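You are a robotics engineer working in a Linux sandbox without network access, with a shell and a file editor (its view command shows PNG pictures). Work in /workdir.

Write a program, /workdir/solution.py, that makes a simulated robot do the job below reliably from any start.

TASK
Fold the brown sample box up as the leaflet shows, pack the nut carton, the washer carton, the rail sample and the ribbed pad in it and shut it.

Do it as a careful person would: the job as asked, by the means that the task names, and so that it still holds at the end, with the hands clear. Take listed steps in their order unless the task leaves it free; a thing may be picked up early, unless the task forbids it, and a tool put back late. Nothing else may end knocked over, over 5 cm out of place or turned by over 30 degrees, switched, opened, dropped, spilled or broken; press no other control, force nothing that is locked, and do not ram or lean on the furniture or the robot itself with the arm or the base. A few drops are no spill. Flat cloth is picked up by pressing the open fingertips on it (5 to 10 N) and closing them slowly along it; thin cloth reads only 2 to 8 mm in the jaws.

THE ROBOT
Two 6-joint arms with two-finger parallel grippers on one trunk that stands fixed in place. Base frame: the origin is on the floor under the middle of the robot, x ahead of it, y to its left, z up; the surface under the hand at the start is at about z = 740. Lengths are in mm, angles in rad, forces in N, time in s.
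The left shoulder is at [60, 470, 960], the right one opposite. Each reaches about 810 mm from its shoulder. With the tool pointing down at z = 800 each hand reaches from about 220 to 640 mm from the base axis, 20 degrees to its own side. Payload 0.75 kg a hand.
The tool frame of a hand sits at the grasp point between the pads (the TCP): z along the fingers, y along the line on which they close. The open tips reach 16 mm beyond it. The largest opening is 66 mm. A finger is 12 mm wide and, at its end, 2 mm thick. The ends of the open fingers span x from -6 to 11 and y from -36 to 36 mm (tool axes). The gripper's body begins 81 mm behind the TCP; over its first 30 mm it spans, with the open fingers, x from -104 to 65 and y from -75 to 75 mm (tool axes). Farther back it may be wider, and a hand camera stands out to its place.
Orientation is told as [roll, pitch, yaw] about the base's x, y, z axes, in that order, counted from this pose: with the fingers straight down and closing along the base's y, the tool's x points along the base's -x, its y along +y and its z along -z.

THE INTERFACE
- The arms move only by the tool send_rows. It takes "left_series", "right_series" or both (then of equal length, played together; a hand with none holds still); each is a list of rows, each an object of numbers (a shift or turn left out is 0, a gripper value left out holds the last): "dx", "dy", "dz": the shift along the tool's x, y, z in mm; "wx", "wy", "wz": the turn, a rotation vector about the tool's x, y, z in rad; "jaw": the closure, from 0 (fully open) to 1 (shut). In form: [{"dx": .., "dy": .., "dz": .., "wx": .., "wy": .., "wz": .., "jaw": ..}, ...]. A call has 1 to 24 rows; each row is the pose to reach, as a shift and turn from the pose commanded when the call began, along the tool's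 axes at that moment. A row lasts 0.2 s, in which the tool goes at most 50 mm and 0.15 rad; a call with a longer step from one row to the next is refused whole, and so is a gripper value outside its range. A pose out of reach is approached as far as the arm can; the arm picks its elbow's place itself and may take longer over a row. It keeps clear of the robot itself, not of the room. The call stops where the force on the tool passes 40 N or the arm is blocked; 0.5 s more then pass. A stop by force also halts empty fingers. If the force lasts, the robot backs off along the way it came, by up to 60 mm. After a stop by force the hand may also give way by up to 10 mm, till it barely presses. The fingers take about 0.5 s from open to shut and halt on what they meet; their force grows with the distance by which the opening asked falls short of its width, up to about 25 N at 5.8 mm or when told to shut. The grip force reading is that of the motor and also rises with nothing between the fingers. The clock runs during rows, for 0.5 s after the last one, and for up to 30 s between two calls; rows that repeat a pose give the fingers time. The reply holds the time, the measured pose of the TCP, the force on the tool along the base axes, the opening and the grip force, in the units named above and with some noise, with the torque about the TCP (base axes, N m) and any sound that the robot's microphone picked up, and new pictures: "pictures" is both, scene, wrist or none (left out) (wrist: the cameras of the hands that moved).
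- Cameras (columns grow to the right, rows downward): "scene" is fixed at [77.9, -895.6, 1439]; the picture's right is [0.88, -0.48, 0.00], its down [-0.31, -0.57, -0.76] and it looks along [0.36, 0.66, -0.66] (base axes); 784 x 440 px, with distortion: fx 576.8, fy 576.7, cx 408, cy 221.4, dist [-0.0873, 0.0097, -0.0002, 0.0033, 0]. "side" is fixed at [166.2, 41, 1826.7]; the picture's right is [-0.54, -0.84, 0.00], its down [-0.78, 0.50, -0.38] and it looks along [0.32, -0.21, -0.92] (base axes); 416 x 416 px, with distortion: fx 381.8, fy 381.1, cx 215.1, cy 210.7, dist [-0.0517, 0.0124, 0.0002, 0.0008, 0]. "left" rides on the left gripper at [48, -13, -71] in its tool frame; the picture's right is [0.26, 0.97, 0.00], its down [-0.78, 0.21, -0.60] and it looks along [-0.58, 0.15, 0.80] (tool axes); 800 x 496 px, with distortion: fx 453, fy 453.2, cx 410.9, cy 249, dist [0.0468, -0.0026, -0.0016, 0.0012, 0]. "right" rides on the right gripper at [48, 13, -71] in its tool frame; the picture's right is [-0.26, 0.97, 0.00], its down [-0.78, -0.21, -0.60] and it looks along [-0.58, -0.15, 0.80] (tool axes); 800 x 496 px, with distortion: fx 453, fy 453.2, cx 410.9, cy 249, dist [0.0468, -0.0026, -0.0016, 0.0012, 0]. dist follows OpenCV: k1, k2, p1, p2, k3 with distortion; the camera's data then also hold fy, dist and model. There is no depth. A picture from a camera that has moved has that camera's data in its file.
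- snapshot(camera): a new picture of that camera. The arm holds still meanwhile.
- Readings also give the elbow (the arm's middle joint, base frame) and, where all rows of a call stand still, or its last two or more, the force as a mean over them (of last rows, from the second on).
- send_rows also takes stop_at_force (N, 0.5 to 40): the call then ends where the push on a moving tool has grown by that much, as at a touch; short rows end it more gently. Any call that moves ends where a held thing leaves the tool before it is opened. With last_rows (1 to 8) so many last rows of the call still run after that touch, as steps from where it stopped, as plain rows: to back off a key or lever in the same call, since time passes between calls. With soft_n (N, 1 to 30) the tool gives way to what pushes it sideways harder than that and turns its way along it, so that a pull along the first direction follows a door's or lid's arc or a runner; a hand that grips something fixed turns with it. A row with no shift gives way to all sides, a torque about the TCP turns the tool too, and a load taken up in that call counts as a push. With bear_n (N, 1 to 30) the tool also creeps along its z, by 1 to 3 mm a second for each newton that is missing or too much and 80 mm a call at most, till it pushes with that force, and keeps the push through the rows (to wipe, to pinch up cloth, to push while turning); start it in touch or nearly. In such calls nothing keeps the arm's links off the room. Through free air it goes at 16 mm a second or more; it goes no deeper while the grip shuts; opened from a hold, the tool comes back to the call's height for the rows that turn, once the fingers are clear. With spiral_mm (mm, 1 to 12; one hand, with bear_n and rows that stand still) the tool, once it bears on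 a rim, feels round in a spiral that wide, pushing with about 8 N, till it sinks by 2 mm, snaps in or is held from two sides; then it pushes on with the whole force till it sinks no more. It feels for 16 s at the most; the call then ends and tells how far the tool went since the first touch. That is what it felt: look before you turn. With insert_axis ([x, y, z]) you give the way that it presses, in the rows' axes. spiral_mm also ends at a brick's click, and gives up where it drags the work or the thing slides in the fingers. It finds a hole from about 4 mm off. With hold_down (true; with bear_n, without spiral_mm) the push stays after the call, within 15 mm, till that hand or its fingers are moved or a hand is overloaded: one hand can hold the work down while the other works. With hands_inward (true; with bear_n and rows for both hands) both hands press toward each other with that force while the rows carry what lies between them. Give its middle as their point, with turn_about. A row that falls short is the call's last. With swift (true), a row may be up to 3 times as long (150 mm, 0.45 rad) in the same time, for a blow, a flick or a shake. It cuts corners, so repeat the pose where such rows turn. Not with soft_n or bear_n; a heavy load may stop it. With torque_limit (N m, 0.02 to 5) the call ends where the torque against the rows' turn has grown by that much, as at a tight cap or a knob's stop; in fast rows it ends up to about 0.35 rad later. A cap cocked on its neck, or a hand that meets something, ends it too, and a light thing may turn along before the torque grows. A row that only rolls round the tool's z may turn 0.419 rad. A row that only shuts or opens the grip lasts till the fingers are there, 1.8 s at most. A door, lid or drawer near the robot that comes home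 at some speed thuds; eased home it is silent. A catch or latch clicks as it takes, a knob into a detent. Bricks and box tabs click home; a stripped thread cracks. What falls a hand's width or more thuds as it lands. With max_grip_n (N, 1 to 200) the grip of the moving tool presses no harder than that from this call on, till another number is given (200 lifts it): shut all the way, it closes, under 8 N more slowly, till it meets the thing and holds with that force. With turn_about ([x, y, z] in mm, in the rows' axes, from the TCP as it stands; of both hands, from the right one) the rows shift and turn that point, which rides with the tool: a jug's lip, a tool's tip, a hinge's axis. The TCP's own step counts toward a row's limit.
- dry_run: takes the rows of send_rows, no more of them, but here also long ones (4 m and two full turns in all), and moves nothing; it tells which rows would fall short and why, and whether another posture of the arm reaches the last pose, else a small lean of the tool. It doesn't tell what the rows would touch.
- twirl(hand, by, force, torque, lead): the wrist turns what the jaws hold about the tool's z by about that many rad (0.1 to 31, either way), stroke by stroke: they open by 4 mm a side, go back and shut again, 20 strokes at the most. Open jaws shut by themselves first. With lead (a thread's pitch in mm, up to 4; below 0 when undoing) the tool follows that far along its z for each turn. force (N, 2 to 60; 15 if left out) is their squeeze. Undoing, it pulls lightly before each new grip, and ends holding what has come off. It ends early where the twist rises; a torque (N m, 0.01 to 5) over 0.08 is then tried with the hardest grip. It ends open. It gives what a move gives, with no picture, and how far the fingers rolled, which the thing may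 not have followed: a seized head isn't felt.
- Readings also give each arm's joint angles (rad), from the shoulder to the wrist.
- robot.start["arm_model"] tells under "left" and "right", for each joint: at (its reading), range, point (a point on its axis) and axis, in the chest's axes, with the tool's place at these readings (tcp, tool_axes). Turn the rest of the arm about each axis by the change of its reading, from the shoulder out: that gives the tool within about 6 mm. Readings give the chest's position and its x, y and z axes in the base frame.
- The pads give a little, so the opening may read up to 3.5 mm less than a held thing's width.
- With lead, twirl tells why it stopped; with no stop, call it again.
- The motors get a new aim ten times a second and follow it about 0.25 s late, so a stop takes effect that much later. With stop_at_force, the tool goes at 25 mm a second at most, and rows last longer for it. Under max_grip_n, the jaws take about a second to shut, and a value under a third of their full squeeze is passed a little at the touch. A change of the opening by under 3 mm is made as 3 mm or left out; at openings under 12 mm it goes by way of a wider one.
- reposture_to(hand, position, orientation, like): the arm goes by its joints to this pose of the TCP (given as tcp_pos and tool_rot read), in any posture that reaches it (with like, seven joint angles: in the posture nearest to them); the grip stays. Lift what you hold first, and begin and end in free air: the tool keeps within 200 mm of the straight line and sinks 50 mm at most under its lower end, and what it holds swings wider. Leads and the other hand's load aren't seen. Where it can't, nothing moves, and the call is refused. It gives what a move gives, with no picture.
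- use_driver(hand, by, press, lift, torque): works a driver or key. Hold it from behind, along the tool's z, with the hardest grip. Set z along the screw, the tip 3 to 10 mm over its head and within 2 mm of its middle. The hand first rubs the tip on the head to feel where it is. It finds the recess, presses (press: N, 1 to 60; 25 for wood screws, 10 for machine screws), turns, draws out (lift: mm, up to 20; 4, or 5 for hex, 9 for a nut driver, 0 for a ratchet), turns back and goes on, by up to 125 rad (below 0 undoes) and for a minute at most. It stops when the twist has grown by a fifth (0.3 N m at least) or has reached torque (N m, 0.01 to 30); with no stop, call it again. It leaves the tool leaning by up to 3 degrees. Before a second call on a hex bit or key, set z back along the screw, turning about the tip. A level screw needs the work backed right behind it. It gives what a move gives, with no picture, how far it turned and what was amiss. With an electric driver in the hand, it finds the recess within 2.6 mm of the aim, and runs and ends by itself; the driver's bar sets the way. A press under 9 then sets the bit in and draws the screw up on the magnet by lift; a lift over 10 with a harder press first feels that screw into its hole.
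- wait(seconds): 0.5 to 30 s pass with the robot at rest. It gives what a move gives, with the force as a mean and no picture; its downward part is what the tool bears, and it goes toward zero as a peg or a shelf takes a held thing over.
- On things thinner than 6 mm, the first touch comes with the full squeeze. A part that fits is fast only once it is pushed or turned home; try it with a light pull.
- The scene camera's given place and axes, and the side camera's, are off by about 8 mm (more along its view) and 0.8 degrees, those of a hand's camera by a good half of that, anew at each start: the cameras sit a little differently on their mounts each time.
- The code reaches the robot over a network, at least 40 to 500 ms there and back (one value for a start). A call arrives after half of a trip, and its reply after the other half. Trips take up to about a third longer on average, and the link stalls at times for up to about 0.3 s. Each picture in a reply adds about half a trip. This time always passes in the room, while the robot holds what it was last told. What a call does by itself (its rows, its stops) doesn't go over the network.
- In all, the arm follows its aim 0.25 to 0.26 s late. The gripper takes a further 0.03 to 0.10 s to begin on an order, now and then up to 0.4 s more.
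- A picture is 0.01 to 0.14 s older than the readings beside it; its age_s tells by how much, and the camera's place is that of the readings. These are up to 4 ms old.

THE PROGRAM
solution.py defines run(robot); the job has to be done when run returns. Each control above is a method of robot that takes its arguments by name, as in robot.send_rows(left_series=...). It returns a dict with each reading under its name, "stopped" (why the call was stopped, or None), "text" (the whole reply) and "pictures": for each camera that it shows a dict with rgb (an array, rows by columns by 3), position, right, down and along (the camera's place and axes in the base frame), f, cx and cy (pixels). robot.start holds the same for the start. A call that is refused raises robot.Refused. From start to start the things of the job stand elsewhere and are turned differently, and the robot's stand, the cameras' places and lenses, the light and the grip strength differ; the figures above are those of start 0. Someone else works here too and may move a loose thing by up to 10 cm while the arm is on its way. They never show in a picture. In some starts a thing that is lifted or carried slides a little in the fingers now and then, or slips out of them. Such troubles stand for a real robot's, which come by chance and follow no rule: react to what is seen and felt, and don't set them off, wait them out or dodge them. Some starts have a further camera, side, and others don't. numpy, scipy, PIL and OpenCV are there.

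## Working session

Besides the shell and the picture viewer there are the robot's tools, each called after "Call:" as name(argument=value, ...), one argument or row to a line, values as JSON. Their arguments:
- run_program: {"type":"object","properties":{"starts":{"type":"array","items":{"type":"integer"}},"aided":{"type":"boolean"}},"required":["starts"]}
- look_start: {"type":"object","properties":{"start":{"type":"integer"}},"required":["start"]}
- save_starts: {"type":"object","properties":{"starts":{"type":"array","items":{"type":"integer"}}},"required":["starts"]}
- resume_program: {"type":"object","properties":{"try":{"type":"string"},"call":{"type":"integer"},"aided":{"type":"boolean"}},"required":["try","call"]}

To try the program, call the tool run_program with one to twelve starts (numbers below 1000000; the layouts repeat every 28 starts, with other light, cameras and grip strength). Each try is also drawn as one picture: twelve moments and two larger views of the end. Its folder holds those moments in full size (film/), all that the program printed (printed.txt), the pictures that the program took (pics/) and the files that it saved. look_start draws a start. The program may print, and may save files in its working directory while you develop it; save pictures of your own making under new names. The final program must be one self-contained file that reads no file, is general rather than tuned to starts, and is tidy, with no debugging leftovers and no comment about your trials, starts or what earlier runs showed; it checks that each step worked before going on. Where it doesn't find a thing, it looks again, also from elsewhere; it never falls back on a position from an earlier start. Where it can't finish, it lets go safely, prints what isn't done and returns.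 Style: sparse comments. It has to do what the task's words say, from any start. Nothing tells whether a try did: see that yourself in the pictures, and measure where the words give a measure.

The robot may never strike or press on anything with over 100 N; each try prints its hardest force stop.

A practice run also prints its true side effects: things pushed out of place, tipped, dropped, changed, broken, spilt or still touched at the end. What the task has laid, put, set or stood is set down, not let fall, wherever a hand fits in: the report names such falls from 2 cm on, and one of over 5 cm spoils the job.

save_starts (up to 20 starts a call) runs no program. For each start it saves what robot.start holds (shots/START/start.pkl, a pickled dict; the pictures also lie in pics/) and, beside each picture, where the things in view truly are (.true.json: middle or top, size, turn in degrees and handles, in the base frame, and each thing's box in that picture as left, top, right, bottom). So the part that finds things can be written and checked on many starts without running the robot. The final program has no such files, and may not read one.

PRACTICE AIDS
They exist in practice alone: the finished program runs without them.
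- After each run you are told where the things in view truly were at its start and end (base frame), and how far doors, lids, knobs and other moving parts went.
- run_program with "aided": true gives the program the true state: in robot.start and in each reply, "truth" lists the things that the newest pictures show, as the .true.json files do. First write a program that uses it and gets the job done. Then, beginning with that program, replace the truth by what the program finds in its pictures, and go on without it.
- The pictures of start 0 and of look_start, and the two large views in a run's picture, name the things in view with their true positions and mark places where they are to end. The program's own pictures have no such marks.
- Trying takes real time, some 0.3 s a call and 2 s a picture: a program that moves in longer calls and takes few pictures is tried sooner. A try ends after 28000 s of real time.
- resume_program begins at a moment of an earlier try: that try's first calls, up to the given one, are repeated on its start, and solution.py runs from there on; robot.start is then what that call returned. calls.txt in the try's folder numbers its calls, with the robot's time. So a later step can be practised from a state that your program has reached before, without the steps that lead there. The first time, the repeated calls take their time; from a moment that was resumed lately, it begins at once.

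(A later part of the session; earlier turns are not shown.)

View /workdir/v/check082_0.png

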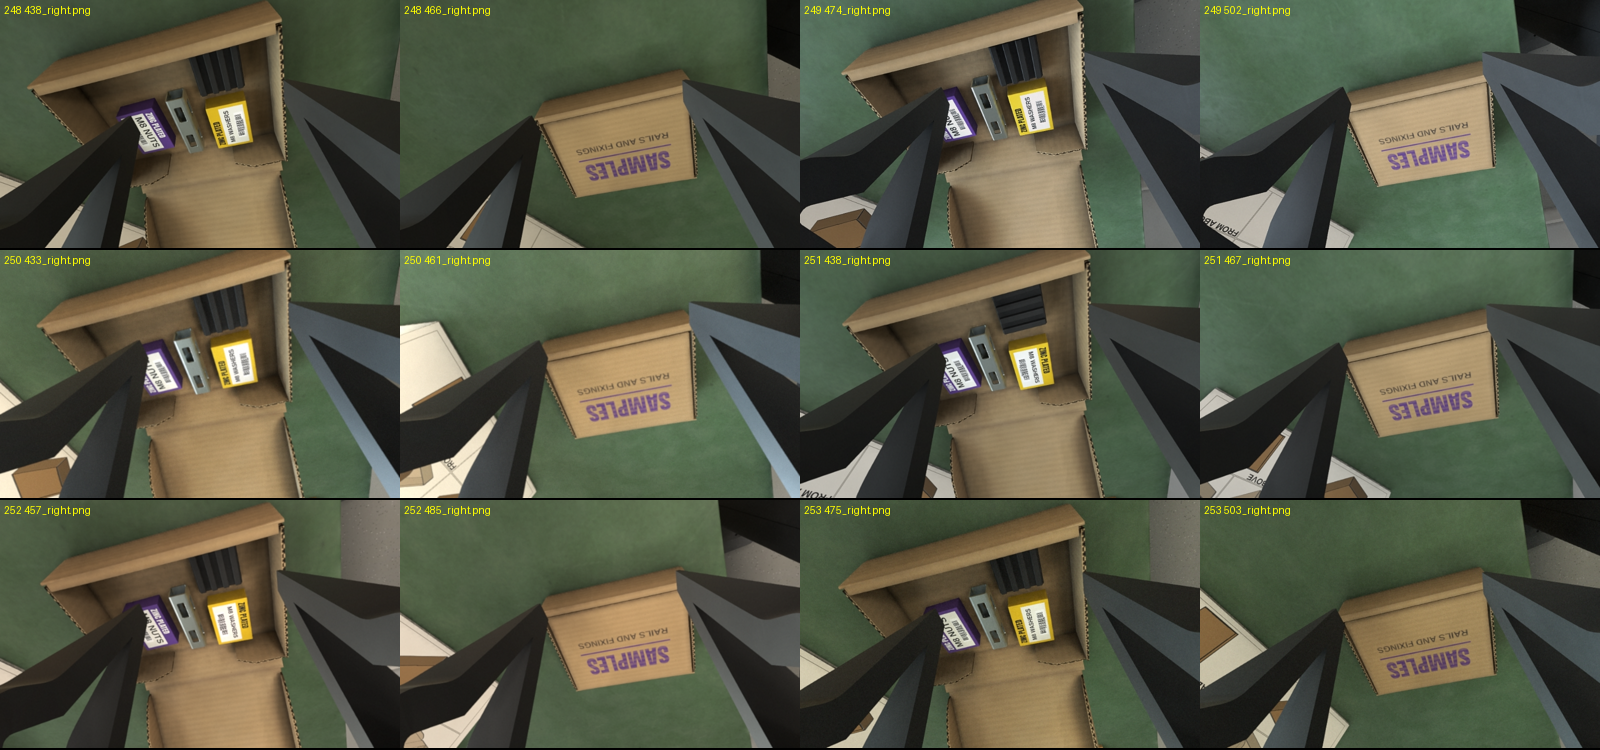

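View /workdir/v/check082_1.png

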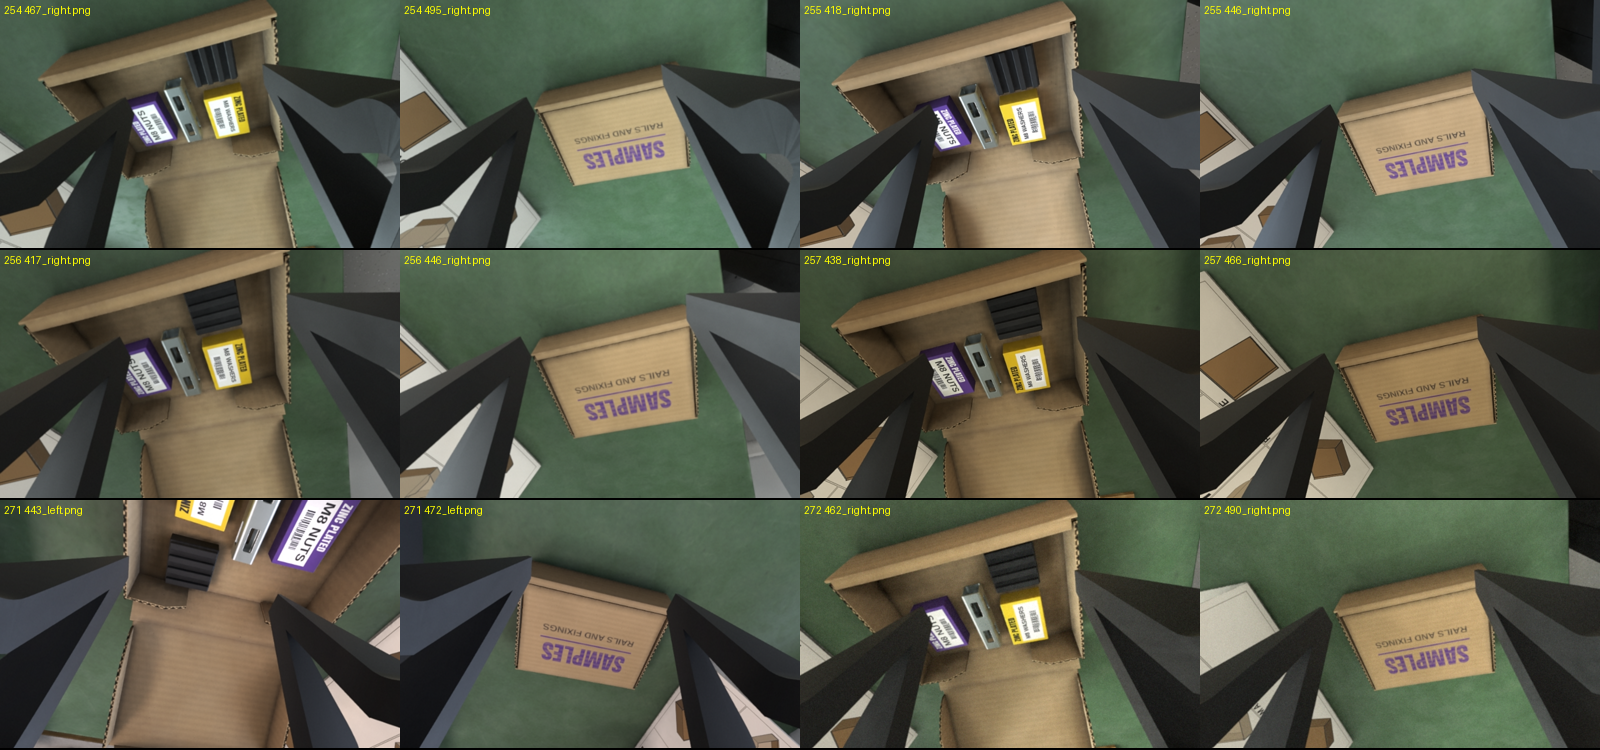

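Call:
run_program(
  starts=[258,259,260,261,262,263,264,265],
)

```text
start 258: the program ran to its end; ended at 948 s after 408 calls; force stops 0; side effects: none; picture: runs/083_start258/film.png
truly, at the start (base frame, mm): brown sample box middle [395.0, 54.0, 741.0], turned -161.0 degrees; nut carton middle [394.0, 311.0, 749.0], turned -55.0 degrees; brown sample box inside top [396.0, 52.0, 743.0], turned -161.0 degrees; washer carton middle [544.0, 268.0, 749.0], turned -78.0 degrees; rail sample middle [280.0, -317.0, 750.0], turned -109.0 degrees; ribbed pad middle [676.0, -353.0, 749.0], turned -127.0 degrees; brown sample box right lid wing middle [355.0, -171.0, 741.0], turned to 0.0 degrees (shut 90.0, open 0.0); brown sample box right back ear middle [313.0, -80.0, 741.0], turned to 0.0 degrees (shut 90.0, open 0.0); brown sample box lid middle [458.0, -132.0, 741.0], turned to 0.0 degrees (shut 90.0, open 0.0); brown sample box right front ear middle [248.0, 112.0, 741.0], turned to -0.0 degrees (shut 90.0, open 0.0); brown sample box back wall middle [428.0, -42.0, 741.0], turned to -0.0 degrees (shut 90.0, open 0.0); brown sample box right side middle [281.0, 15.0, 741.0], turned to 0.0 degrees (shut 90.0, open 0.0); brown sample box lid flap middle [488.0, -218.0, 741.0], turned to 0.0 degrees (shut 90.0, open 0.0); brown sample box front wall middle [363.0, 149.0, 741.0], turned to -0.0 degrees (shut 90.0, open 0.0); brown sample box wall top middle [354.0, 175.0, 741.0], turned to -0.0 degrees (shut 90.0, open 0.0); brown sample box inner wall middle [345.0, 200.0, 741.0], turned to 0.0 degrees (shut 90.0, open 0.0)
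truly, at the end (base frame, mm): brown sample box middle [405.0, 44.0, 741.0], turned -169.0 degrees; nut carton middle [448.0, 65.0, 752.0], turned -78.0 degrees; brown sample box inside top [406.0, 42.0, 743.0], turned -169.0 degrees; washer carton middle [354.0, 64.0, 752.0], turned -82.0 degrees; rail sample middle [404.0, 56.0, 753.0], turned -81.0 degrees; ribbed pad middle [368.0, -1.0, 752.0], turned 13.0 degrees; brown sample box wall top middle [391.0, 116.0, 790.0], turned to 80.3 degrees (shut 90.0, open 0.0); brown sample box front wall middle [390.0, 119.0, 766.0], turned to 89.5 degrees (shut 90.0, open 0.0); brown sample box inner wall middle [392.0, 112.0, 767.0], turned to 99.0 degrees (shut 90.0, open 0.0); brown sample box lid flap middle [392.0, 108.0, 765.0], turned to 85.0 degrees (shut 90.0, open 0.0); brown sample box right front ear middle [325.0, 102.0, 766.0], turned to 89.6 degrees (shut 90.0, open 0.0); brown sample box left front ear middle [457.0, 129.0, 766.0], turned to 89.6 degrees (shut 90.0, open 0.0); brown sample box back wall middle [420.0, -32.0, 766.0], turned to 87.6 degrees (shut 90.0, open 0.0); brown sample box lid middle [407.0, 37.0, 787.0], turned to 94.4 degrees (shut 90.0, open 0.0); brown sample box left back ear middle [488.0, -15.0, 766.0], turned to 89.8 degrees (shut 90.0, open 0.0); brown sample box right lid wing middle [317.0, 21.0, 769.0], turned to 94.2 degrees (shut 90.0, open 0.0)
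truly, parts that move: brown sample box right lid wing turns from 90 (shut) to 0 (open) degrees: 0 at the start, 0 to 159.7 on the way, 94.2 at the end; brown sample box right back ear turns from 90 (shut) to 0 (open) degrees: 0 at the start, -25.1 to 151.8 on the way, 89.4 at the end; brown sample box lid turns from 90 (shut) to 0 (open) degrees: 0 at the start, -0.1 to 94.4 on the way, 94.4 at the end; brown sample box right front ear turns from 90 (shut) to 0 (open) degrees: -0 at the start, -25.1 to 149.6 on the way, 89.6 at the end; brown sample box back wall turns from 90 (shut) to 0 (open) degrees: -0 at the start, -0.1 to 90.5 on the way, 87.6 at the end; brown sample box right side turns from 90 (shut) to 0 (open) degrees: 0 at the start, 0 to 145.1 on the way, 89.3 at the end; brown sample box lid flap turns from 90 (shut) to 0 (open) degrees: 0 at the start, 0 to 114 on the way, 85 at the end; brown sample box front wall turns from 90 (shut) to 0 (open) degrees: -0 at the start, -0 to 90.9 on the way, 89.5 at the end
The box is folded, packed and shut.

start 259: the program ran to its end; ended at 1080 s after 426 calls; force stops 0; side effects: none; picture: runs/083_start259/film.png
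truly, at the start (base frame, mm): brown sample box middle [346.0, -161.0, 741.0], turned 0.0 degrees; nut carton middle [545.0, 228.0, 749.0], turned -160.0 degrees; brown sample box inside top [346.0, -159.0, 743.0], turned 0.0 degrees; washer carton middle [404.0, 347.0, 749.0], turned -89.0 degrees; rail sample middle [376.0, -385.0, 750.0], turned -83.0 degrees; ribbed pad middle [545.0, -321.0, 749.0], turned -179.0 degrees; brown sample box lid middle [347.0, 35.0, 741.0], turned to 0.0 degrees (shut 90.0, open 0.0); brown sample box lid flap middle [347.0, 126.0, 741.0], turned to 0.0 degrees (shut 90.0, open 0.0); brown sample box right front ear middle [466.0, -264.0, 741.0], turned to -0.0 degrees (shut 90.0, open 0.0); brown sample box inner wall middle [346.0, -316.0, 741.0], turned to 0.0 degrees (shut 90.0, open 0.0); brown sample box right lid wing middle [457.0, 38.0, 741.0], turned to 0.0 degrees (shut 90.0, open 0.0); brown sample box left lid wing middle [237.0, 39.0, 741.0], turned to 0.0 degrees (shut 90.0, open 0.0); brown sample box wall top middle [346.0, -289.0, 741.0], turned to -0.0 degrees (shut 90.0, open 0.0); brown sample box front wall middle [346.0, -262.0, 741.0], turned to -0.0 degrees (shut 90.0, open 0.0); brown sample box back wall middle [346.0, -60.0, 741.0], turned to -0.0 degrees (shut 90.0, open 0.0); brown sample box right side middle [467.0, -161.0, 741.0], turned to 0.0 degrees (shut 90.0, open 0.0)
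truly, at the end (base frame, mm): brown sample box middle [409.0, -51.0, 741.0], turned -10.0 degrees; nut carton middle [461.0, -44.0, 752.0], turned 84.0 degrees; brown sample box inside top [410.0, -50.0, 743.0], turned -10.0 degrees; washer carton middle [372.0, -14.0, 752.0], turned -100.0 degrees; rail sample middle [417.0, -38.0, 753.0], turned 80.0 degrees; ribbed pad middle [361.0, -79.0, 752.0], turned -99.0 degrees; brown sample box wall top middle [397.0, -124.0, 790.0], turned to 80.3 degrees (shut 90.0, open 0.0); brown sample box front wall middle [396.0, -127.0, 766.0], turned to 89.5 degrees (shut 90.0, open 0.0); brown sample box inner wall middle [397.0, -120.0, 767.0], turned to 98.8 degrees (shut 90.0, open 0.0); brown sample box lid flap middle [398.0, -116.0, 765.0], turned to 86.7 degrees (shut 90.0, open 0.0); brown sample box left front ear middle [330.0, -112.0, 766.0], turned to 89.6 degrees (shut 90.0, open 0.0); brown sample box right front ear middle [463.0, -135.0, 766.0], turned to 89.6 degrees (shut 90.0, open 0.0); brown sample box back wall middle [423.0, 25.0, 766.0], turned to 88.7 degrees (shut 90.0, open 0.0); brown sample box lid middle [410.0, -45.0, 787.0], turned to 93.2 degrees (shut 90.0, open 0.0); brown sample box left back ear middle [353.0, 33.0, 766.0], turned to 89.5 degrees (shut 90.0, open 0.0); brown sample box right back ear middle [490.0, 8.0, 766.0], turned to 91.2 degrees (shut 90.0, open 0.0)
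truly, parts that move: brown sample box lid turns from 90 (shut) to 0 (open) degrees: 0 at the start, -0.2 to 93.2 on the way, 93.2 at the end; brown sample box lid flap turns from 90 (shut) to 0 (open) degrees: 0 at the start, 0 to 116.5 on the way, 86.7 at the end; brown sample box right front ear turns from 90 (shut) to 0 (open) degrees: -0 at the start, -21.8 to 142.4 on the way, 89.6 at the end; brown sample box inner wall turns from 90 (shut) to 0 (open) degrees: 0 at the start, 0 to 109.3 on the way, 98.8 at the end; brown sample box right lid wing turns from 90 (shut) to 0 (open) degrees: 0 at the start, 0 to 155.6 on the way, 91.8 at the end; brown sample box left lid wing turns from 90 (shut) to 0 (open) degrees: 0 at the start, 0 to 161.7 on the way, 96.1 at the end; brown sample box wall top turns from 90 (shut) to 0 (open) degrees: -0 at the start, -0.1 to 97.8 on the way, 80.3 at the end; brown sample box front wall turns from 90 (shut) to 0 (open) degrees: -0 at the start, -0 to 90.3 on the way, 89.5 at the end
slide the flat box within reach: the rail sample is not in the fingers
The box is folded, packed and shut.

start 260: the program ran to its end; ended at 977 s after 376 calls; force stops 0; side effects: none; picture: runs/083_start260/film.png
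truly, at the start (base frame, mm): brown sample box middle [396.0, 34.0, 741.0], turned 13.0 degrees; nut carton middle [561.0, 354.0, 749.0], turned -140.0 degrees; brown sample box inside top [396.0, 36.0, 743.0], turned 13.0 degrees; washer carton middle [450.0, 396.0, 749.0], turned -82.0 degrees; rail sample middle [394.0, -331.0, 750.0], turned -5.0 degrees; ribbed pad middle [591.0, -336.0, 749.0], turned -175.0 degrees; brown sample box left front ear middle [302.0, -93.0, 741.0], turned to -0.0 degrees (shut 90.0, open 0.0); brown sample box front wall middle [419.0, -64.0, 741.0], turned to -0.0 degrees (shut 90.0, open 0.0); brown sample box wall top middle [425.0, -91.0, 741.0], turned to -0.0 degrees (shut 90.0, open 0.0); brown sample box inner wall middle [431.0, -117.0, 741.0], turned to 0.0 degrees (shut 90.0, open 0.0); brown sample box back wall middle [374.0, 132.0, 741.0], turned to -0.0 degrees (shut 90.0, open 0.0); brown sample box left side middle [279.0, 7.0, 741.0], turned to 0.0 degrees (shut 90.0, open 0.0); brown sample box lid middle [352.0, 225.0, 741.0], turned to 0.0 degrees (shut 90.0, open 0.0); brown sample box left back ear middle [256.0, 105.0, 741.0], turned to 0.0 degrees (shut 90.0, open 0.0); brown sample box left lid wing middle [244.0, 204.0, 741.0], turned to 0.0 degrees (shut 90.0, open 0.0); brown sample box lid flap middle [332.0, 314.0, 741.0], turned to 0.0 degrees (shut 90.0, open 0.0)
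truly, at the end (base frame, mm): brown sample box middle [407.0, -51.0, 741.0], turned -9.0 degrees; nut carton middle [455.0, -45.0, 752.0], turned 84.0 degrees; washer carton middle [369.0, -16.0, 752.0], turned -98.0 degrees; rail sample middle [413.0, -36.0, 753.0], turned 82.0 degrees; ribbed pad middle [360.0, -79.0, 752.0], turned -99.0 degrees; brown sample box wall top middle [395.0, -124.0, 790.0], turned to 81.6 degrees (shut 90.0, open 0.0); brown sample box front wall middle [394.0, -127.0, 766.0], turned to 89.5 degrees (shut 90.0, open 0.0); brown sample box inner wall middle [396.0, -120.0, 767.0], turned to 97.5 degrees (shut 90.0, open 0.0); brown sample box lid flap middle [396.0, -116.0, 765.0], turned to 85.3 degrees (shut 90.0, open 0.0); brown sample box left front ear middle [328.0, -113.0, 766.0], turned to 89.6 degrees (shut 90.0, open 0.0); brown sample box right front ear middle [462.0, -135.0, 766.0], turned to 89.6 degrees (shut 90.0, open 0.0); brown sample box back wall middle [419.0, 25.0, 766.0], turned to 87.6 degrees (shut 90.0, open 0.0); brown sample box lid middle [408.0, -45.0, 787.0], turned to 94.4 degrees (shut 90.0, open 0.0); brown sample box left back ear middle [349.0, 32.0, 766.0], turned to 89.4 degrees (shut 90.0, open 0.0); brown sample box right back ear middle [487.0, 10.0, 766.0], turned to 89.9 degrees (shut 90.0, open 0.0); brown sample box left lid wing middle [317.0, -33.0, 769.0], turned to 93.2 degrees (shut 90.0, open 0.0)
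truly, parts that move: brown sample box left front ear turns from 90 (shut) to 0 (open) degrees: -0 at the start, -27.9 to 150.6 on the way, 89.6 at the end; brown sample box front wall turns from 90 (shut) to 0 (open) degrees: -0 at the start, -0.1 to 90.8 on the way, 89.5 at the end; brown sample box wall top turns from 90 (shut) to 0 (open) degrees: -0 at the start, -0.1 to 98.9 on the way, 81.6 at the end; brown sample box inner wall turns from 90 (shut) to 0 (open) degrees: 0 at the start, 0 to 106.8 on the way, 97.5 at the end; brown sample box back wall turns from 90 (shut) to 0 (open) degrees: -0 at the start, -0.2 to 90.5 on the way, 87.6 at the end; brown sample box left side turns from 90 (shut) to 0 (open) degrees: 0 at the start, 0 to 146.2 on the way, 89.6 at the end; brown sample box lid turns from 90 (shut) to 0 (open) degrees: 0 at the start, -0.1 to 94.4 on the way, 94.4 at the end; brown sample box left back ear turns from 90 (shut) to 0 (open) degrees: 0 at the start, -27.9 to 148.8 on the way, 89.4 at the end
The box is folded, packed and shut.

start 261: the program ran to its end; ended at 1007 s after 427 calls; force stops 0; side effects: none; picture: runs/083_start261/film.png
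truly, at the start (base frame, mm): brown sample box middle [368.0, -15.0, 741.0], turned 30.0 degrees; nut carton middle [570.0, 212.0, 749.0], turned 96.0 degrees; brown sample box inside top [368.0, -13.0, 743.0], turned 30.0 degrees; washer carton middle [452.0, 323.0, 749.0], turned 62.0 degrees; rail sample middle [403.0, -355.0, 750.0], turned -52.0 degrees; ribbed pad middle [601.0, -263.0, 749.0], turned -177.0 degrees; brown sample box back wall middle [318.0, 73.0, 741.0], turned to -0.0 degrees (shut 90.0, open 0.0); brown sample box left front ear middle [315.0, -163.0, 741.0], turned to -0.0 degrees (shut 90.0, open 0.0); brown sample box lid middle [271.0, 156.0, 741.0], turned to -0.0 degrees (shut 90.0, open 0.0); brown sample box left side middle [264.0, -75.0, 741.0], turned to 0.0 degrees (shut 90.0, open 0.0); brown sample box right back ear middle [423.0, 132.0, 741.0], turned to 0.0 degrees (shut 90.0, open 0.0); brown sample box front wall middle [418.0, -102.0, 741.0], turned to -0.0 degrees (shut 90.0, open 0.0); brown sample box wall top middle [432.0, -126.0, 741.0], turned to -0.0 degrees (shut 90.0, open 0.0); brown sample box right lid wing middle [365.0, 213.0, 741.0], turned to 0.0 degrees (shut 90.0, open 0.0); brown sample box inner wall middle [445.0, -149.0, 741.0], turned to -0.0 degrees (shut 90.0, open 0.0); brown sample box right side middle [473.0, 45.0, 741.0], turned to 0.0 degrees (shut 90.0, open 0.0)
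truly, at the end (base frame, mm): brown sample box middle [409.0, -43.0, 741.0], turned -9.0 degrees; nut carton middle [454.0, -36.0, 752.0], turned 84.0 degrees; brown sample box inside top [410.0, -42.0, 743.0], turned -9.0 degrees; washer carton middle [369.0, -7.0, 752.0], turned 82.0 degrees; rail sample middle [413.0, -22.0, 753.0], turned 81.0 degrees; ribbed pad middle [360.0, -72.0, 752.0], turned -99.0 degrees; brown sample box wall top middle [398.0, -116.0, 790.0], turned to 79.9 degrees (shut 90.0, open 0.0); brown sample box front wall middle [398.0, -119.0, 766.0], turned to 89.5 degrees (shut 90.0, open 0.0); brown sample box inner wall middle [399.0, -112.0, 767.0], turned to 99.2 degrees (shut 90.0, open 0.0); brown sample box lid flap middle [399.0, -108.0, 765.0], turned to 85.7 degrees (shut 90.0, open 0.0); brown sample box left front ear middle [332.0, -106.0, 766.0], turned to 89.6 degrees (shut 90.0, open 0.0); brown sample box right front ear middle [465.0, -126.0, 766.0], turned to 89.6 degrees (shut 90.0, open 0.0); brown sample box back wall middle [421.0, 33.0, 766.0], turned to 87.9 degrees (shut 90.0, open 0.0); brown sample box lid middle [410.0, -37.0, 787.0], turned to 94.0 degrees (shut 90.0, open 0.0); brown sample box left back ear middle [351.0, 40.0, 766.0], turned to 89.4 degrees (shut 90.0, open 0.0); brown sample box left lid wing middle [320.0, -25.0, 769.0], turned to 93.1 degrees (shut 90.0, open 0.0)
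truly, parts that move: brown sample box back wall turns from 90 (shut) to 0 (open) degrees: -0 at the start, -0.3 to 90.5 on the way, 87.9 at the end; brown sample box left front ear turns from 90 (shut) to 0 (open) degrees: -0 at the start, -26 to 151.7 on the way, 89.6 at the end; brown sample box lid turns from 90 (shut) to 0 (open) degrees: -0 at the start, -0.2 to 94 on the way, 94 at the end; brown sample box left side turns from 90 (shut) to 0 (open) degrees: 0 at the start, 0 to 145.4 on the way, 89.4 at the end; brown sample box right back ear turns from 90 (shut) to 0 (open) degrees: 0 at the start, -20.3 to 150.8 on the way, 90.1 at the end; brown sample box front wall turns from 90 (shut) to 0 (open) degrees: -0 at the start, -0 to 90.8 on the way, 89.5 at the end; brown sample box wall top turns from 90 (shut) to 0 (open) degrees: -0 at the start, -0.1 to 98.5 on the way, 79.9 at the end; brown sample box right lid wing turns from 90 (shut) to 0 (open) degrees: 0 at the start, 0 to 156.9 on the way, 92.4 at the end
The box is folded, packed and shut.

start 262: the program ran to its end; ended at 952 s after 404 calls; force stops 0; side effects: none; picture: runs/083_start262/film.png
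truly, at the start (base frame, mm): brown sample box middle [419.0, -126.0, 741.0], turned 2.0 degrees; nut carton middle [635.0, 244.0, 749.0], turned 130.0 degrees; brown sample box inside top [419.0, -125.0, 743.0], turned 2.0 degrees; washer carton middle [436.0, 244.0, 749.0], turned 3.0 degrees; rail sample middle [662.0, -346.0, 750.0], turned 153.0 degrees; ribbed pad middle [541.0, -360.0, 749.0], turned -63.0 degrees; brown sample box left front ear middle [303.0, -233.0, 741.0], turned to -0.0 degrees (shut 90.0, open 0.0); brown sample box front wall middle [423.0, -227.0, 741.0], turned to -0.0 degrees (shut 90.0, open 0.0); brown sample box wall top middle [424.0, -255.0, 741.0], turned to -0.0 degrees (shut 90.0, open 0.0); brown sample box inner wall middle [425.0, -281.0, 741.0], turned to 0.0 degrees (shut 90.0, open 0.0); brown sample box left side middle [299.0, -131.0, 741.0], turned to 0.0 degrees (shut 90.0, open 0.0); brown sample box left lid wing middle [301.0, 68.0, 741.0], turned to 0.0 degrees (shut 90.0, open 0.0); brown sample box left back ear middle [295.0, -31.0, 741.0], turned to 0.0 degrees (shut 90.0, open 0.0); brown sample box lid middle [412.0, 70.0, 741.0], turned to 0.0 degrees (shut 90.0, open 0.0); brown sample box right front ear middle [544.0, -224.0, 741.0], turned to -0.0 degrees (shut 90.0, open 0.0); brown sample box back wall middle [415.0, -26.0, 741.0], turned to -0.0 degrees (shut 90.0, open 0.0)
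truly, at the end (base frame, mm): brown sample box middle [404.0, -52.0, 741.0], turned -8.0 degrees; nut carton middle [454.0, -44.0, 752.0], turned 84.0 degrees; brown sample box inside top [404.0, -51.0, 743.0], turned -8.0 degrees; washer carton middle [366.0, -16.0, 752.0], turned -99.0 degrees; rail sample middle [409.0, -35.0, 753.0], turned -99.0 degrees; brown sample box wall top middle [393.0, -125.0, 790.0], turned to 81.6 degrees (shut 90.0, open 0.0); brown sample box front wall middle [393.0, -128.0, 766.0], turned to 89.5 degrees (shut 90.0, open 0.0); brown sample box inner wall middle [394.0, -121.0, 767.0], turned to 98.0 degrees (shut 90.0, open 0.0); brown sample box lid flap middle [394.0, -117.0, 765.0], turned to 84.6 degrees (shut 90.0, open 0.0); brown sample box left front ear middle [327.0, -115.0, 766.0], turned to 89.6 degrees (shut 90.0, open 0.0); brown sample box right front ear middle [460.0, -135.0, 766.0], turned to 89.6 degrees (shut 90.0, open 0.0); brown sample box back wall middle [415.0, 25.0, 766.0], turned to 87.5 degrees (shut 90.0, open 0.0); brown sample box lid middle [405.0, -45.0, 787.0], turned to 94.5 degrees (shut 90.0, open 0.0); brown sample box right back ear middle [484.0, 10.0, 766.0], turned to 89.5 degrees (shut 90.0, open 0.0); brown sample box left back ear middle [346.0, 31.0, 766.0], turned to 89.4 degrees (shut 90.0, open 0.0); brown sample box left lid wing middle [315.0, -34.0, 769.0], turned to 94.9 degrees (shut 90.0, open 0.0)
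truly, parts that move: brown sample box left front ear turns from 90 (shut) to 0 (open) degrees: -0 at the start, -27.1 to 151.8 on the way, 89.6 at the end; brown sample box front wall turns from 90 (shut) to 0 (open) degrees: -0 at the start, -0 to 90.7 on the way, 89.5 at the end; brown sample box wall top turns from 90 (shut) to 0 (open) degrees: -0 at the start, -0.1 to 98.3 on the way, 81.6 at the end; brown sample box inner wall turns from 90 (shut) to 0 (open) degrees: 0 at the start, 0 to 109.4 on the way, 98 at the end; brown sample box left side turns from 90 (shut) to 0 (open) degrees: 0 at the start, 0 to 145.8 on the way, 89.6 at the end; brown sample box left lid wing turns from 90 (shut) to 0 (open) degrees: 0 at the start, 0 to 160.1 on the way, 94.9 at the end; brown sample box left back ear turns from 90 (shut) to 0 (open) degrees: 0 at the start, -27.1 to 148.7 on the way, 89.4 at the end; brown sample box lid turns from 90 (shut) to 0 (open) degrees: 0 at the start, -0.2 to 94.5 on the way, 94.5 at the end
The box is folded, packed and shut.

start 263: the program ran to its end; ended at 1017 s after 460 calls; force stops 0; side effects: none; picture: runs/083_start263/film.png
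truly, at the start (base frame, mm): brown sample box middle [428.0, -189.0, 741.0], turned -17.0 degrees; nut carton middle [355.0, 132.0, 749.0], turned -8.0 degrees; brown sample box inside top [429.0, -187.0, 743.0], turned -17.0 degrees; washer carton middle [482.0, 213.0, 749.0], turned -132.0 degrees; rail sample middle [308.0, -397.0, 750.0], turned -124.0 degrees; ribbed pad middle [760.0, -335.0, 749.0], turned -153.0 degrees; brown sample box left lid wing middle [381.0, 34.0, 741.0], turned to 0.0 degrees (shut 90.0, open 0.0); brown sample box left back ear middle [342.0, -58.0, 741.0], turned to 0.0 degrees (shut 90.0, open 0.0); brown sample box lid middle [485.0, -1.0, 741.0], turned to 0.0 degrees (shut 90.0, open 0.0); brown sample box lid flap middle [512.0, 86.0, 741.0], turned to 0.0 degrees (shut 90.0, open 0.0); brown sample box back wall middle [458.0, -92.0, 741.0], turned to -0.0 degrees (shut 90.0, open 0.0); brown sample box left front ear middle [283.0, -252.0, 741.0], turned to -0.0 degrees (shut 90.0, open 0.0); brown sample box front wall middle [399.0, -285.0, 741.0], turned to -0.0 degrees (shut 90.0, open 0.0); brown sample box left side middle [313.0, -153.0, 741.0], turned to 0.0 degrees (shut 90.0, open 0.0); brown sample box wall top middle [391.0, -311.0, 741.0], turned to -0.0 degrees (shut 90.0, open 0.0); brown sample box inner wall middle [383.0, -337.0, 741.0], turned to 0.0 degrees (shut 90.0, open 0.0)
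truly, at the end (base frame, mm): brown sample box middle [402.0, -47.0, 741.0], turned -9.0 degrees; nut carton middle [450.0, -40.0, 752.0], turned -97.0 degrees; brown sample box inside top [402.0, -45.0, 743.0], turned -9.0 degrees; washer carton middle [362.0, -12.0, 752.0], turned 81.0 degrees; rail sample middle [408.0, -33.0, 753.0], turned -98.0 degrees; ribbed pad middle [354.0, -77.0, 752.0], turned -10.0 degrees; brown sample box wall top middle [390.0, -119.0, 790.0], turned to 80.5 degrees (shut 90.0, open 0.0); brown sample box front wall middle [390.0, -123.0, 766.0], turned to 89.5 degrees (shut 90.0, open 0.0); brown sample box inner wall middle [391.0, -116.0, 767.0], turned to 98.6 degrees (shut 90.0, open 0.0); brown sample box lid flap middle [392.0, -111.0, 765.0], turned to 85.2 degrees (shut 90.0, open 0.0); brown sample box left front ear middle [324.0, -108.0, 766.0], turned to 89.6 degrees (shut 90.0, open 0.0); brown sample box right front ear middle [457.0, -130.0, 766.0], turned to 89.6 degrees (shut 90.0, open 0.0); brown sample box lid middle [403.0, -40.0, 787.0], turned to 94.4 degrees (shut 90.0, open 0.0); brown sample box back wall middle [415.0, 30.0, 766.0], turned to 87.5 degrees (shut 90.0, open 0.0); brown sample box left back ear middle [345.0, 37.0, 766.0], turned to 89.5 degrees (shut 90.0, open 0.0); brown sample box right back ear middle [483.0, 14.0, 766.0], turned to 89.7 degrees (shut 90.0, open 0.0)
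truly, parts that move: brown sample box left lid wing turns from 90 (shut) to 0 (open) degrees: 0 at the start, 0 to 159.6 on the way, 94.6 at the end; brown sample box left back ear turns from 90 (shut) to 0 (open) degrees: 0 at the start, -28.2 to 151.5 on the way, 89.5 at the end; brown sample box lid turns from 90 (shut) to 0 (open) degrees: 0 at the start, -0.3 to 94.4 on the way, 94.4 at the end; brown sample box lid flap turns from 90 (shut) to 0 (open) degrees: 0 at the start, 0 to 118 on the way, 85.2 at the end; brown sample box back wall turns from 90 (shut) to 0 (open) degrees: -0 at the start, -0.1 to 90.5 on the way, 87.5 at the end; brown sample box left front ear turns from 90 (shut) to 0 (open) degrees: -0 at the start, -28.3 to 151.1 on the way, 89.6 at the end; brown sample box front wall turns from 90 (shut) to 0 (open) degrees: -0 at the start, -0 to 90.8 on the way, 89.5 at the end; brown sample box left side turns from 90 (shut) to 0 (open) degrees: 0 at the start, 0 to 146.8 on the way, 89.8 at the end
The box is folded, packed and shut.

start 264: the program ran to its end; ended at 993 s after 429 calls; force stops 0; side effects: none; picture: runs/083_start264/film.png
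truly, at the start (base frame, mm): brown sample box middle [420.0, -125.0, 741.0], turned -20.0 degrees; nut carton middle [431.0, 298.0, 749.0], turned -84.0 degrees; brown sample box inside top [421.0, -123.0, 743.0], turned -20.0 degrees; washer carton middle [437.0, 411.0, 749.0], turned -172.0 degrees; rail sample middle [574.0, -359.0, 750.0], turned -147.0 degrees; ribbed pad middle [483.0, -395.0, 749.0], turned -122.0 degrees; brown sample box left lid wing middle [386.0, 100.0, 741.0], turned to 0.0 degrees (shut 90.0, open 0.0); brown sample box left back ear middle [342.0, 11.0, 741.0], turned to 0.0 degrees (shut 90.0, open 0.0); brown sample box lid middle [489.0, 59.0, 741.0], turned to 0.0 degrees (shut 90.0, open 0.0); brown sample box back wall middle [455.0, -31.0, 741.0], turned to -0.0 degrees (shut 90.0, open 0.0); brown sample box left side middle [307.0, -83.0, 741.0], turned to 0.0 degrees (shut 90.0, open 0.0); brown sample box lid flap middle [520.0, 144.0, 741.0], turned to 0.0 degrees (shut 90.0, open 0.0); brown sample box wall top middle [376.0, -245.0, 741.0], turned to -0.0 degrees (shut 90.0, open 0.0); brown sample box front wall middle [385.0, -219.0, 741.0], turned to -0.0 degrees (shut 90.0, open 0.0); brown sample box inner wall middle [366.0, -270.0, 741.0], turned to 0.0 degrees (shut 90.0, open 0.0); brown sample box left front ear middle [272.0, -179.0, 741.0], turned to -0.0 degrees (shut 90.0, open 0.0)
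truly, at the end (base frame, mm): brown sample box middle [413.0, -51.0, 741.0], turned -11.0 degrees; nut carton middle [464.0, -44.0, 752.0], turned -97.0 degrees; brown sample box inside top [414.0, -49.0, 743.0], turned -11.0 degrees; washer carton middle [376.0, -14.0, 752.0], turned 79.0 degrees; rail sample middle [418.0, -34.0, 753.0], turned -100.0 degrees; ribbed pad middle [365.0, -81.0, 752.0], turned -11.0 degrees; brown sample box wall top middle [400.0, -123.0, 790.0], turned to 81.4 degrees (shut 90.0, open 0.0); brown sample box front wall middle [399.0, -126.0, 766.0], turned to 89.5 degrees (shut 90.0, open 0.0); brown sample box inner wall middle [401.0, -119.0, 767.0], turned to 97.7 degrees (shut 90.0, open 0.0); brown sample box lid flap middle [401.0, -115.0, 765.0], turned to 86.1 degrees (shut 90.0, open 0.0); brown sample box left front ear middle [334.0, -110.0, 766.0], turned to 89.6 degrees (shut 90.0, open 0.0); brown sample box right front ear middle [466.0, -135.0, 766.0], turned to 89.6 degrees (shut 90.0, open 0.0); brown sample box back wall middle [428.0, 25.0, 766.0], turned to 88.3 degrees (shut 90.0, open 0.0); brown sample box lid middle [415.0, -44.0, 787.0], turned to 93.7 degrees (shut 90.0, open 0.0); brown sample box left back ear middle [358.0, 34.0, 766.0], turned to 89.5 degrees (shut 90.0, open 0.0); brown sample box right back ear middle [495.0, 9.0, 766.0], turned to 89.9 degrees (shut 90.0, open 0.0)
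truly, parts that move: brown sample box left lid wing turns from 90 (shut) to 0 (open) degrees: 0 at the start, 0 to 158.4 on the way, 93.9 at the end; brown sample box left back ear turns from 90 (shut) to 0 (open) degrees: 0 at the start, -25.4 to 148.7 on the way, 89.5 at the end; brown sample box lid turns from 90 (shut) to 0 (open) degrees: 0 at the start, -0.2 to 93.7 on the way, 93.7 at the end; brown sample box back wall turns from 90 (shut) to 0 (open) degrees: -0 at the start, -0.1 to 90.5 on the way, 88.3 at the end; brown sample box left side turns from 90 (shut) to 0 (open) degrees: 0 at the start, 0 to 145.2 on the way, 89.5 at the end; brown sample box lid flap turns from 90 (shut) to 0 (open) degrees: 0 at the start, 0 to 116 on the way, 86.1 at the end; brown sample box wall top turns from 90 (shut) to 0 (open) degrees: -0 at the start, -0.1 to 99.3 on the way, 81.4 at the end; brown sample box front wall turns from 90 (shut) to 0 (open) degrees: -0 at the start, -0 to 90.8 on the way, 89.5 at the end
The box is folded, packed and shut.

start 265: the program ran to its end; ended at 864 s after 376 calls; force stops 0; side effects: none; picture: runs/083_start265/film.png
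truly, at the start (base frame, mm): brown sample box middle [439.0, -20.0, 741.0], turned -6.0 degrees; nut carton middle [444.0, 424.0, 749.0], turned 42.0 degrees; brown sample box inside top [439.0, -18.0, 743.0], turned -6.0 degrees; washer carton middle [607.0, 365.0, 749.0], turned 149.0 degrees; rail sample middle [484.0, -283.0, 750.0], turned 42.0 degrees; ribbed pad middle [621.0, -372.0, 749.0], turned -167.0 degrees; brown sample box inner wall middle [423.0, -174.0, 741.0], turned to 0.0 degrees (shut 90.0, open 0.0); brown sample box wall top middle [426.0, -147.0, 741.0], turned to -0.0 degrees (shut 90.0, open 0.0); brown sample box front wall middle [429.0, -120.0, 741.0], turned to -0.0 degrees (shut 90.0, open 0.0); brown sample box left front ear middle [309.0, -110.0, 741.0], turned to -0.0 degrees (shut 90.0, open 0.0); brown sample box left side middle [319.0, -8.0, 741.0], turned to 0.0 degrees (shut 90.0, open 0.0); brown sample box right front ear middle [549.0, -134.0, 741.0], turned to -0.0 degrees (shut 90.0, open 0.0); brown sample box left back ear middle [329.0, 92.0, 741.0], turned to 0.0 degrees (shut 90.0, open 0.0); brown sample box left lid wing middle [349.0, 189.0, 741.0], turned to 0.0 degrees (shut 90.0, open 0.0); brown sample box lid middle [458.0, 175.0, 741.0], turned to 0.0 degrees (shut 90.0, open 0.0); brown sample box back wall middle [449.0, 80.0, 741.0], turned to -0.0 degrees (shut 90.0, open 0.0)
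truly, at the end (base frame, mm): brown sample box middle [407.0, -51.0, 741.0], turned -9.0 degrees; nut carton middle [454.0, -42.0, 752.0], turned -97.0 degrees; brown sample box inside top [408.0, -49.0, 743.0], turned -9.0 degrees; washer carton middle [368.0, -12.0, 752.0], turned 81.0 degrees; rail sample middle [409.0, -32.0, 753.0], turned 81.0 degrees; ribbed pad middle [359.0, -80.0, 752.0], turned -99.0 degrees; brown sample box wall top middle [396.0, -123.0, 790.0], turned to 81.0 degrees (shut 90.0, open 0.0); brown sample box front wall middle [395.0, -126.0, 766.0], turned to 89.5 degrees (shut 90.0, open 0.0); brown sample box inner wall middle [396.0, -119.0, 767.0], turned to 98.0 degrees (shut 90.0, open 0.0); brown sample box lid flap middle [397.0, -115.0, 765.0], turned to 85.2 degrees (shut 90.0, open 0.0); brown sample box left front ear middle [329.0, -112.0, 766.0], turned to 89.6 degrees (shut 90.0, open 0.0); brown sample box right front ear middle [462.0, -134.0, 766.0], turned to 89.6 degrees (shut 90.0, open 0.0); brown sample box back wall middle [420.0, 26.0, 766.0], turned to 87.5 degrees (shut 90.0, open 0.0); brown sample box lid middle [408.0, -44.0, 787.0], turned to 94.5 degrees (shut 90.0, open 0.0); brown sample box left back ear middle [350.0, 33.0, 766.0], turned to 89.4 degrees (shut 90.0, open 0.0); brown sample box right back ear middle [488.0, 11.0, 766.0], turned to 89.7 degrees (shut 90.0, open 0.0)
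truly, parts that move: brown sample box inner wall turns from 90 (shut) to 0 (open) degrees: 0 at the start, 0 to 109.3 on the way, 98 at the end; brown sample box wall top turns from 90 (shut) to 0 (open) degrees: -0 at the start, -0.1 to 99.2 on the way, 81 at the end; brown sample box front wall turns from 90 (shut) to 0 (open) degrees: -0 at the start, -0 to 90.8 on the way, 89.5 at the end; brown sample box left front ear turns from 90 (shut) to 0 (open) degrees: -0 at the start, -27.9 to 152.8 on the way, 89.6 at the end; brown sample box left side turns from 90 (shut) to 0 (open) degrees: 0 at the start, 0 to 146.4 on the way, 89.8 at the end; brown sample box right front ear turns from 90 (shut) to 0 (open) degrees: -0 at the start, -17.3 to 143.1 on the way, 89.6 at the end; brown sample box left back ear turns from 90 (shut) to 0 (open) degrees: 0 at the start, -27.9 to 151.2 on the way, 89.4 at the end; brown sample box left lid wing turns from 90 (shut) to 0 (open) degrees: 0 at the start, 0 to 164.4 on the way, 97.3 at the end
The box is folded, packed and shut.
```

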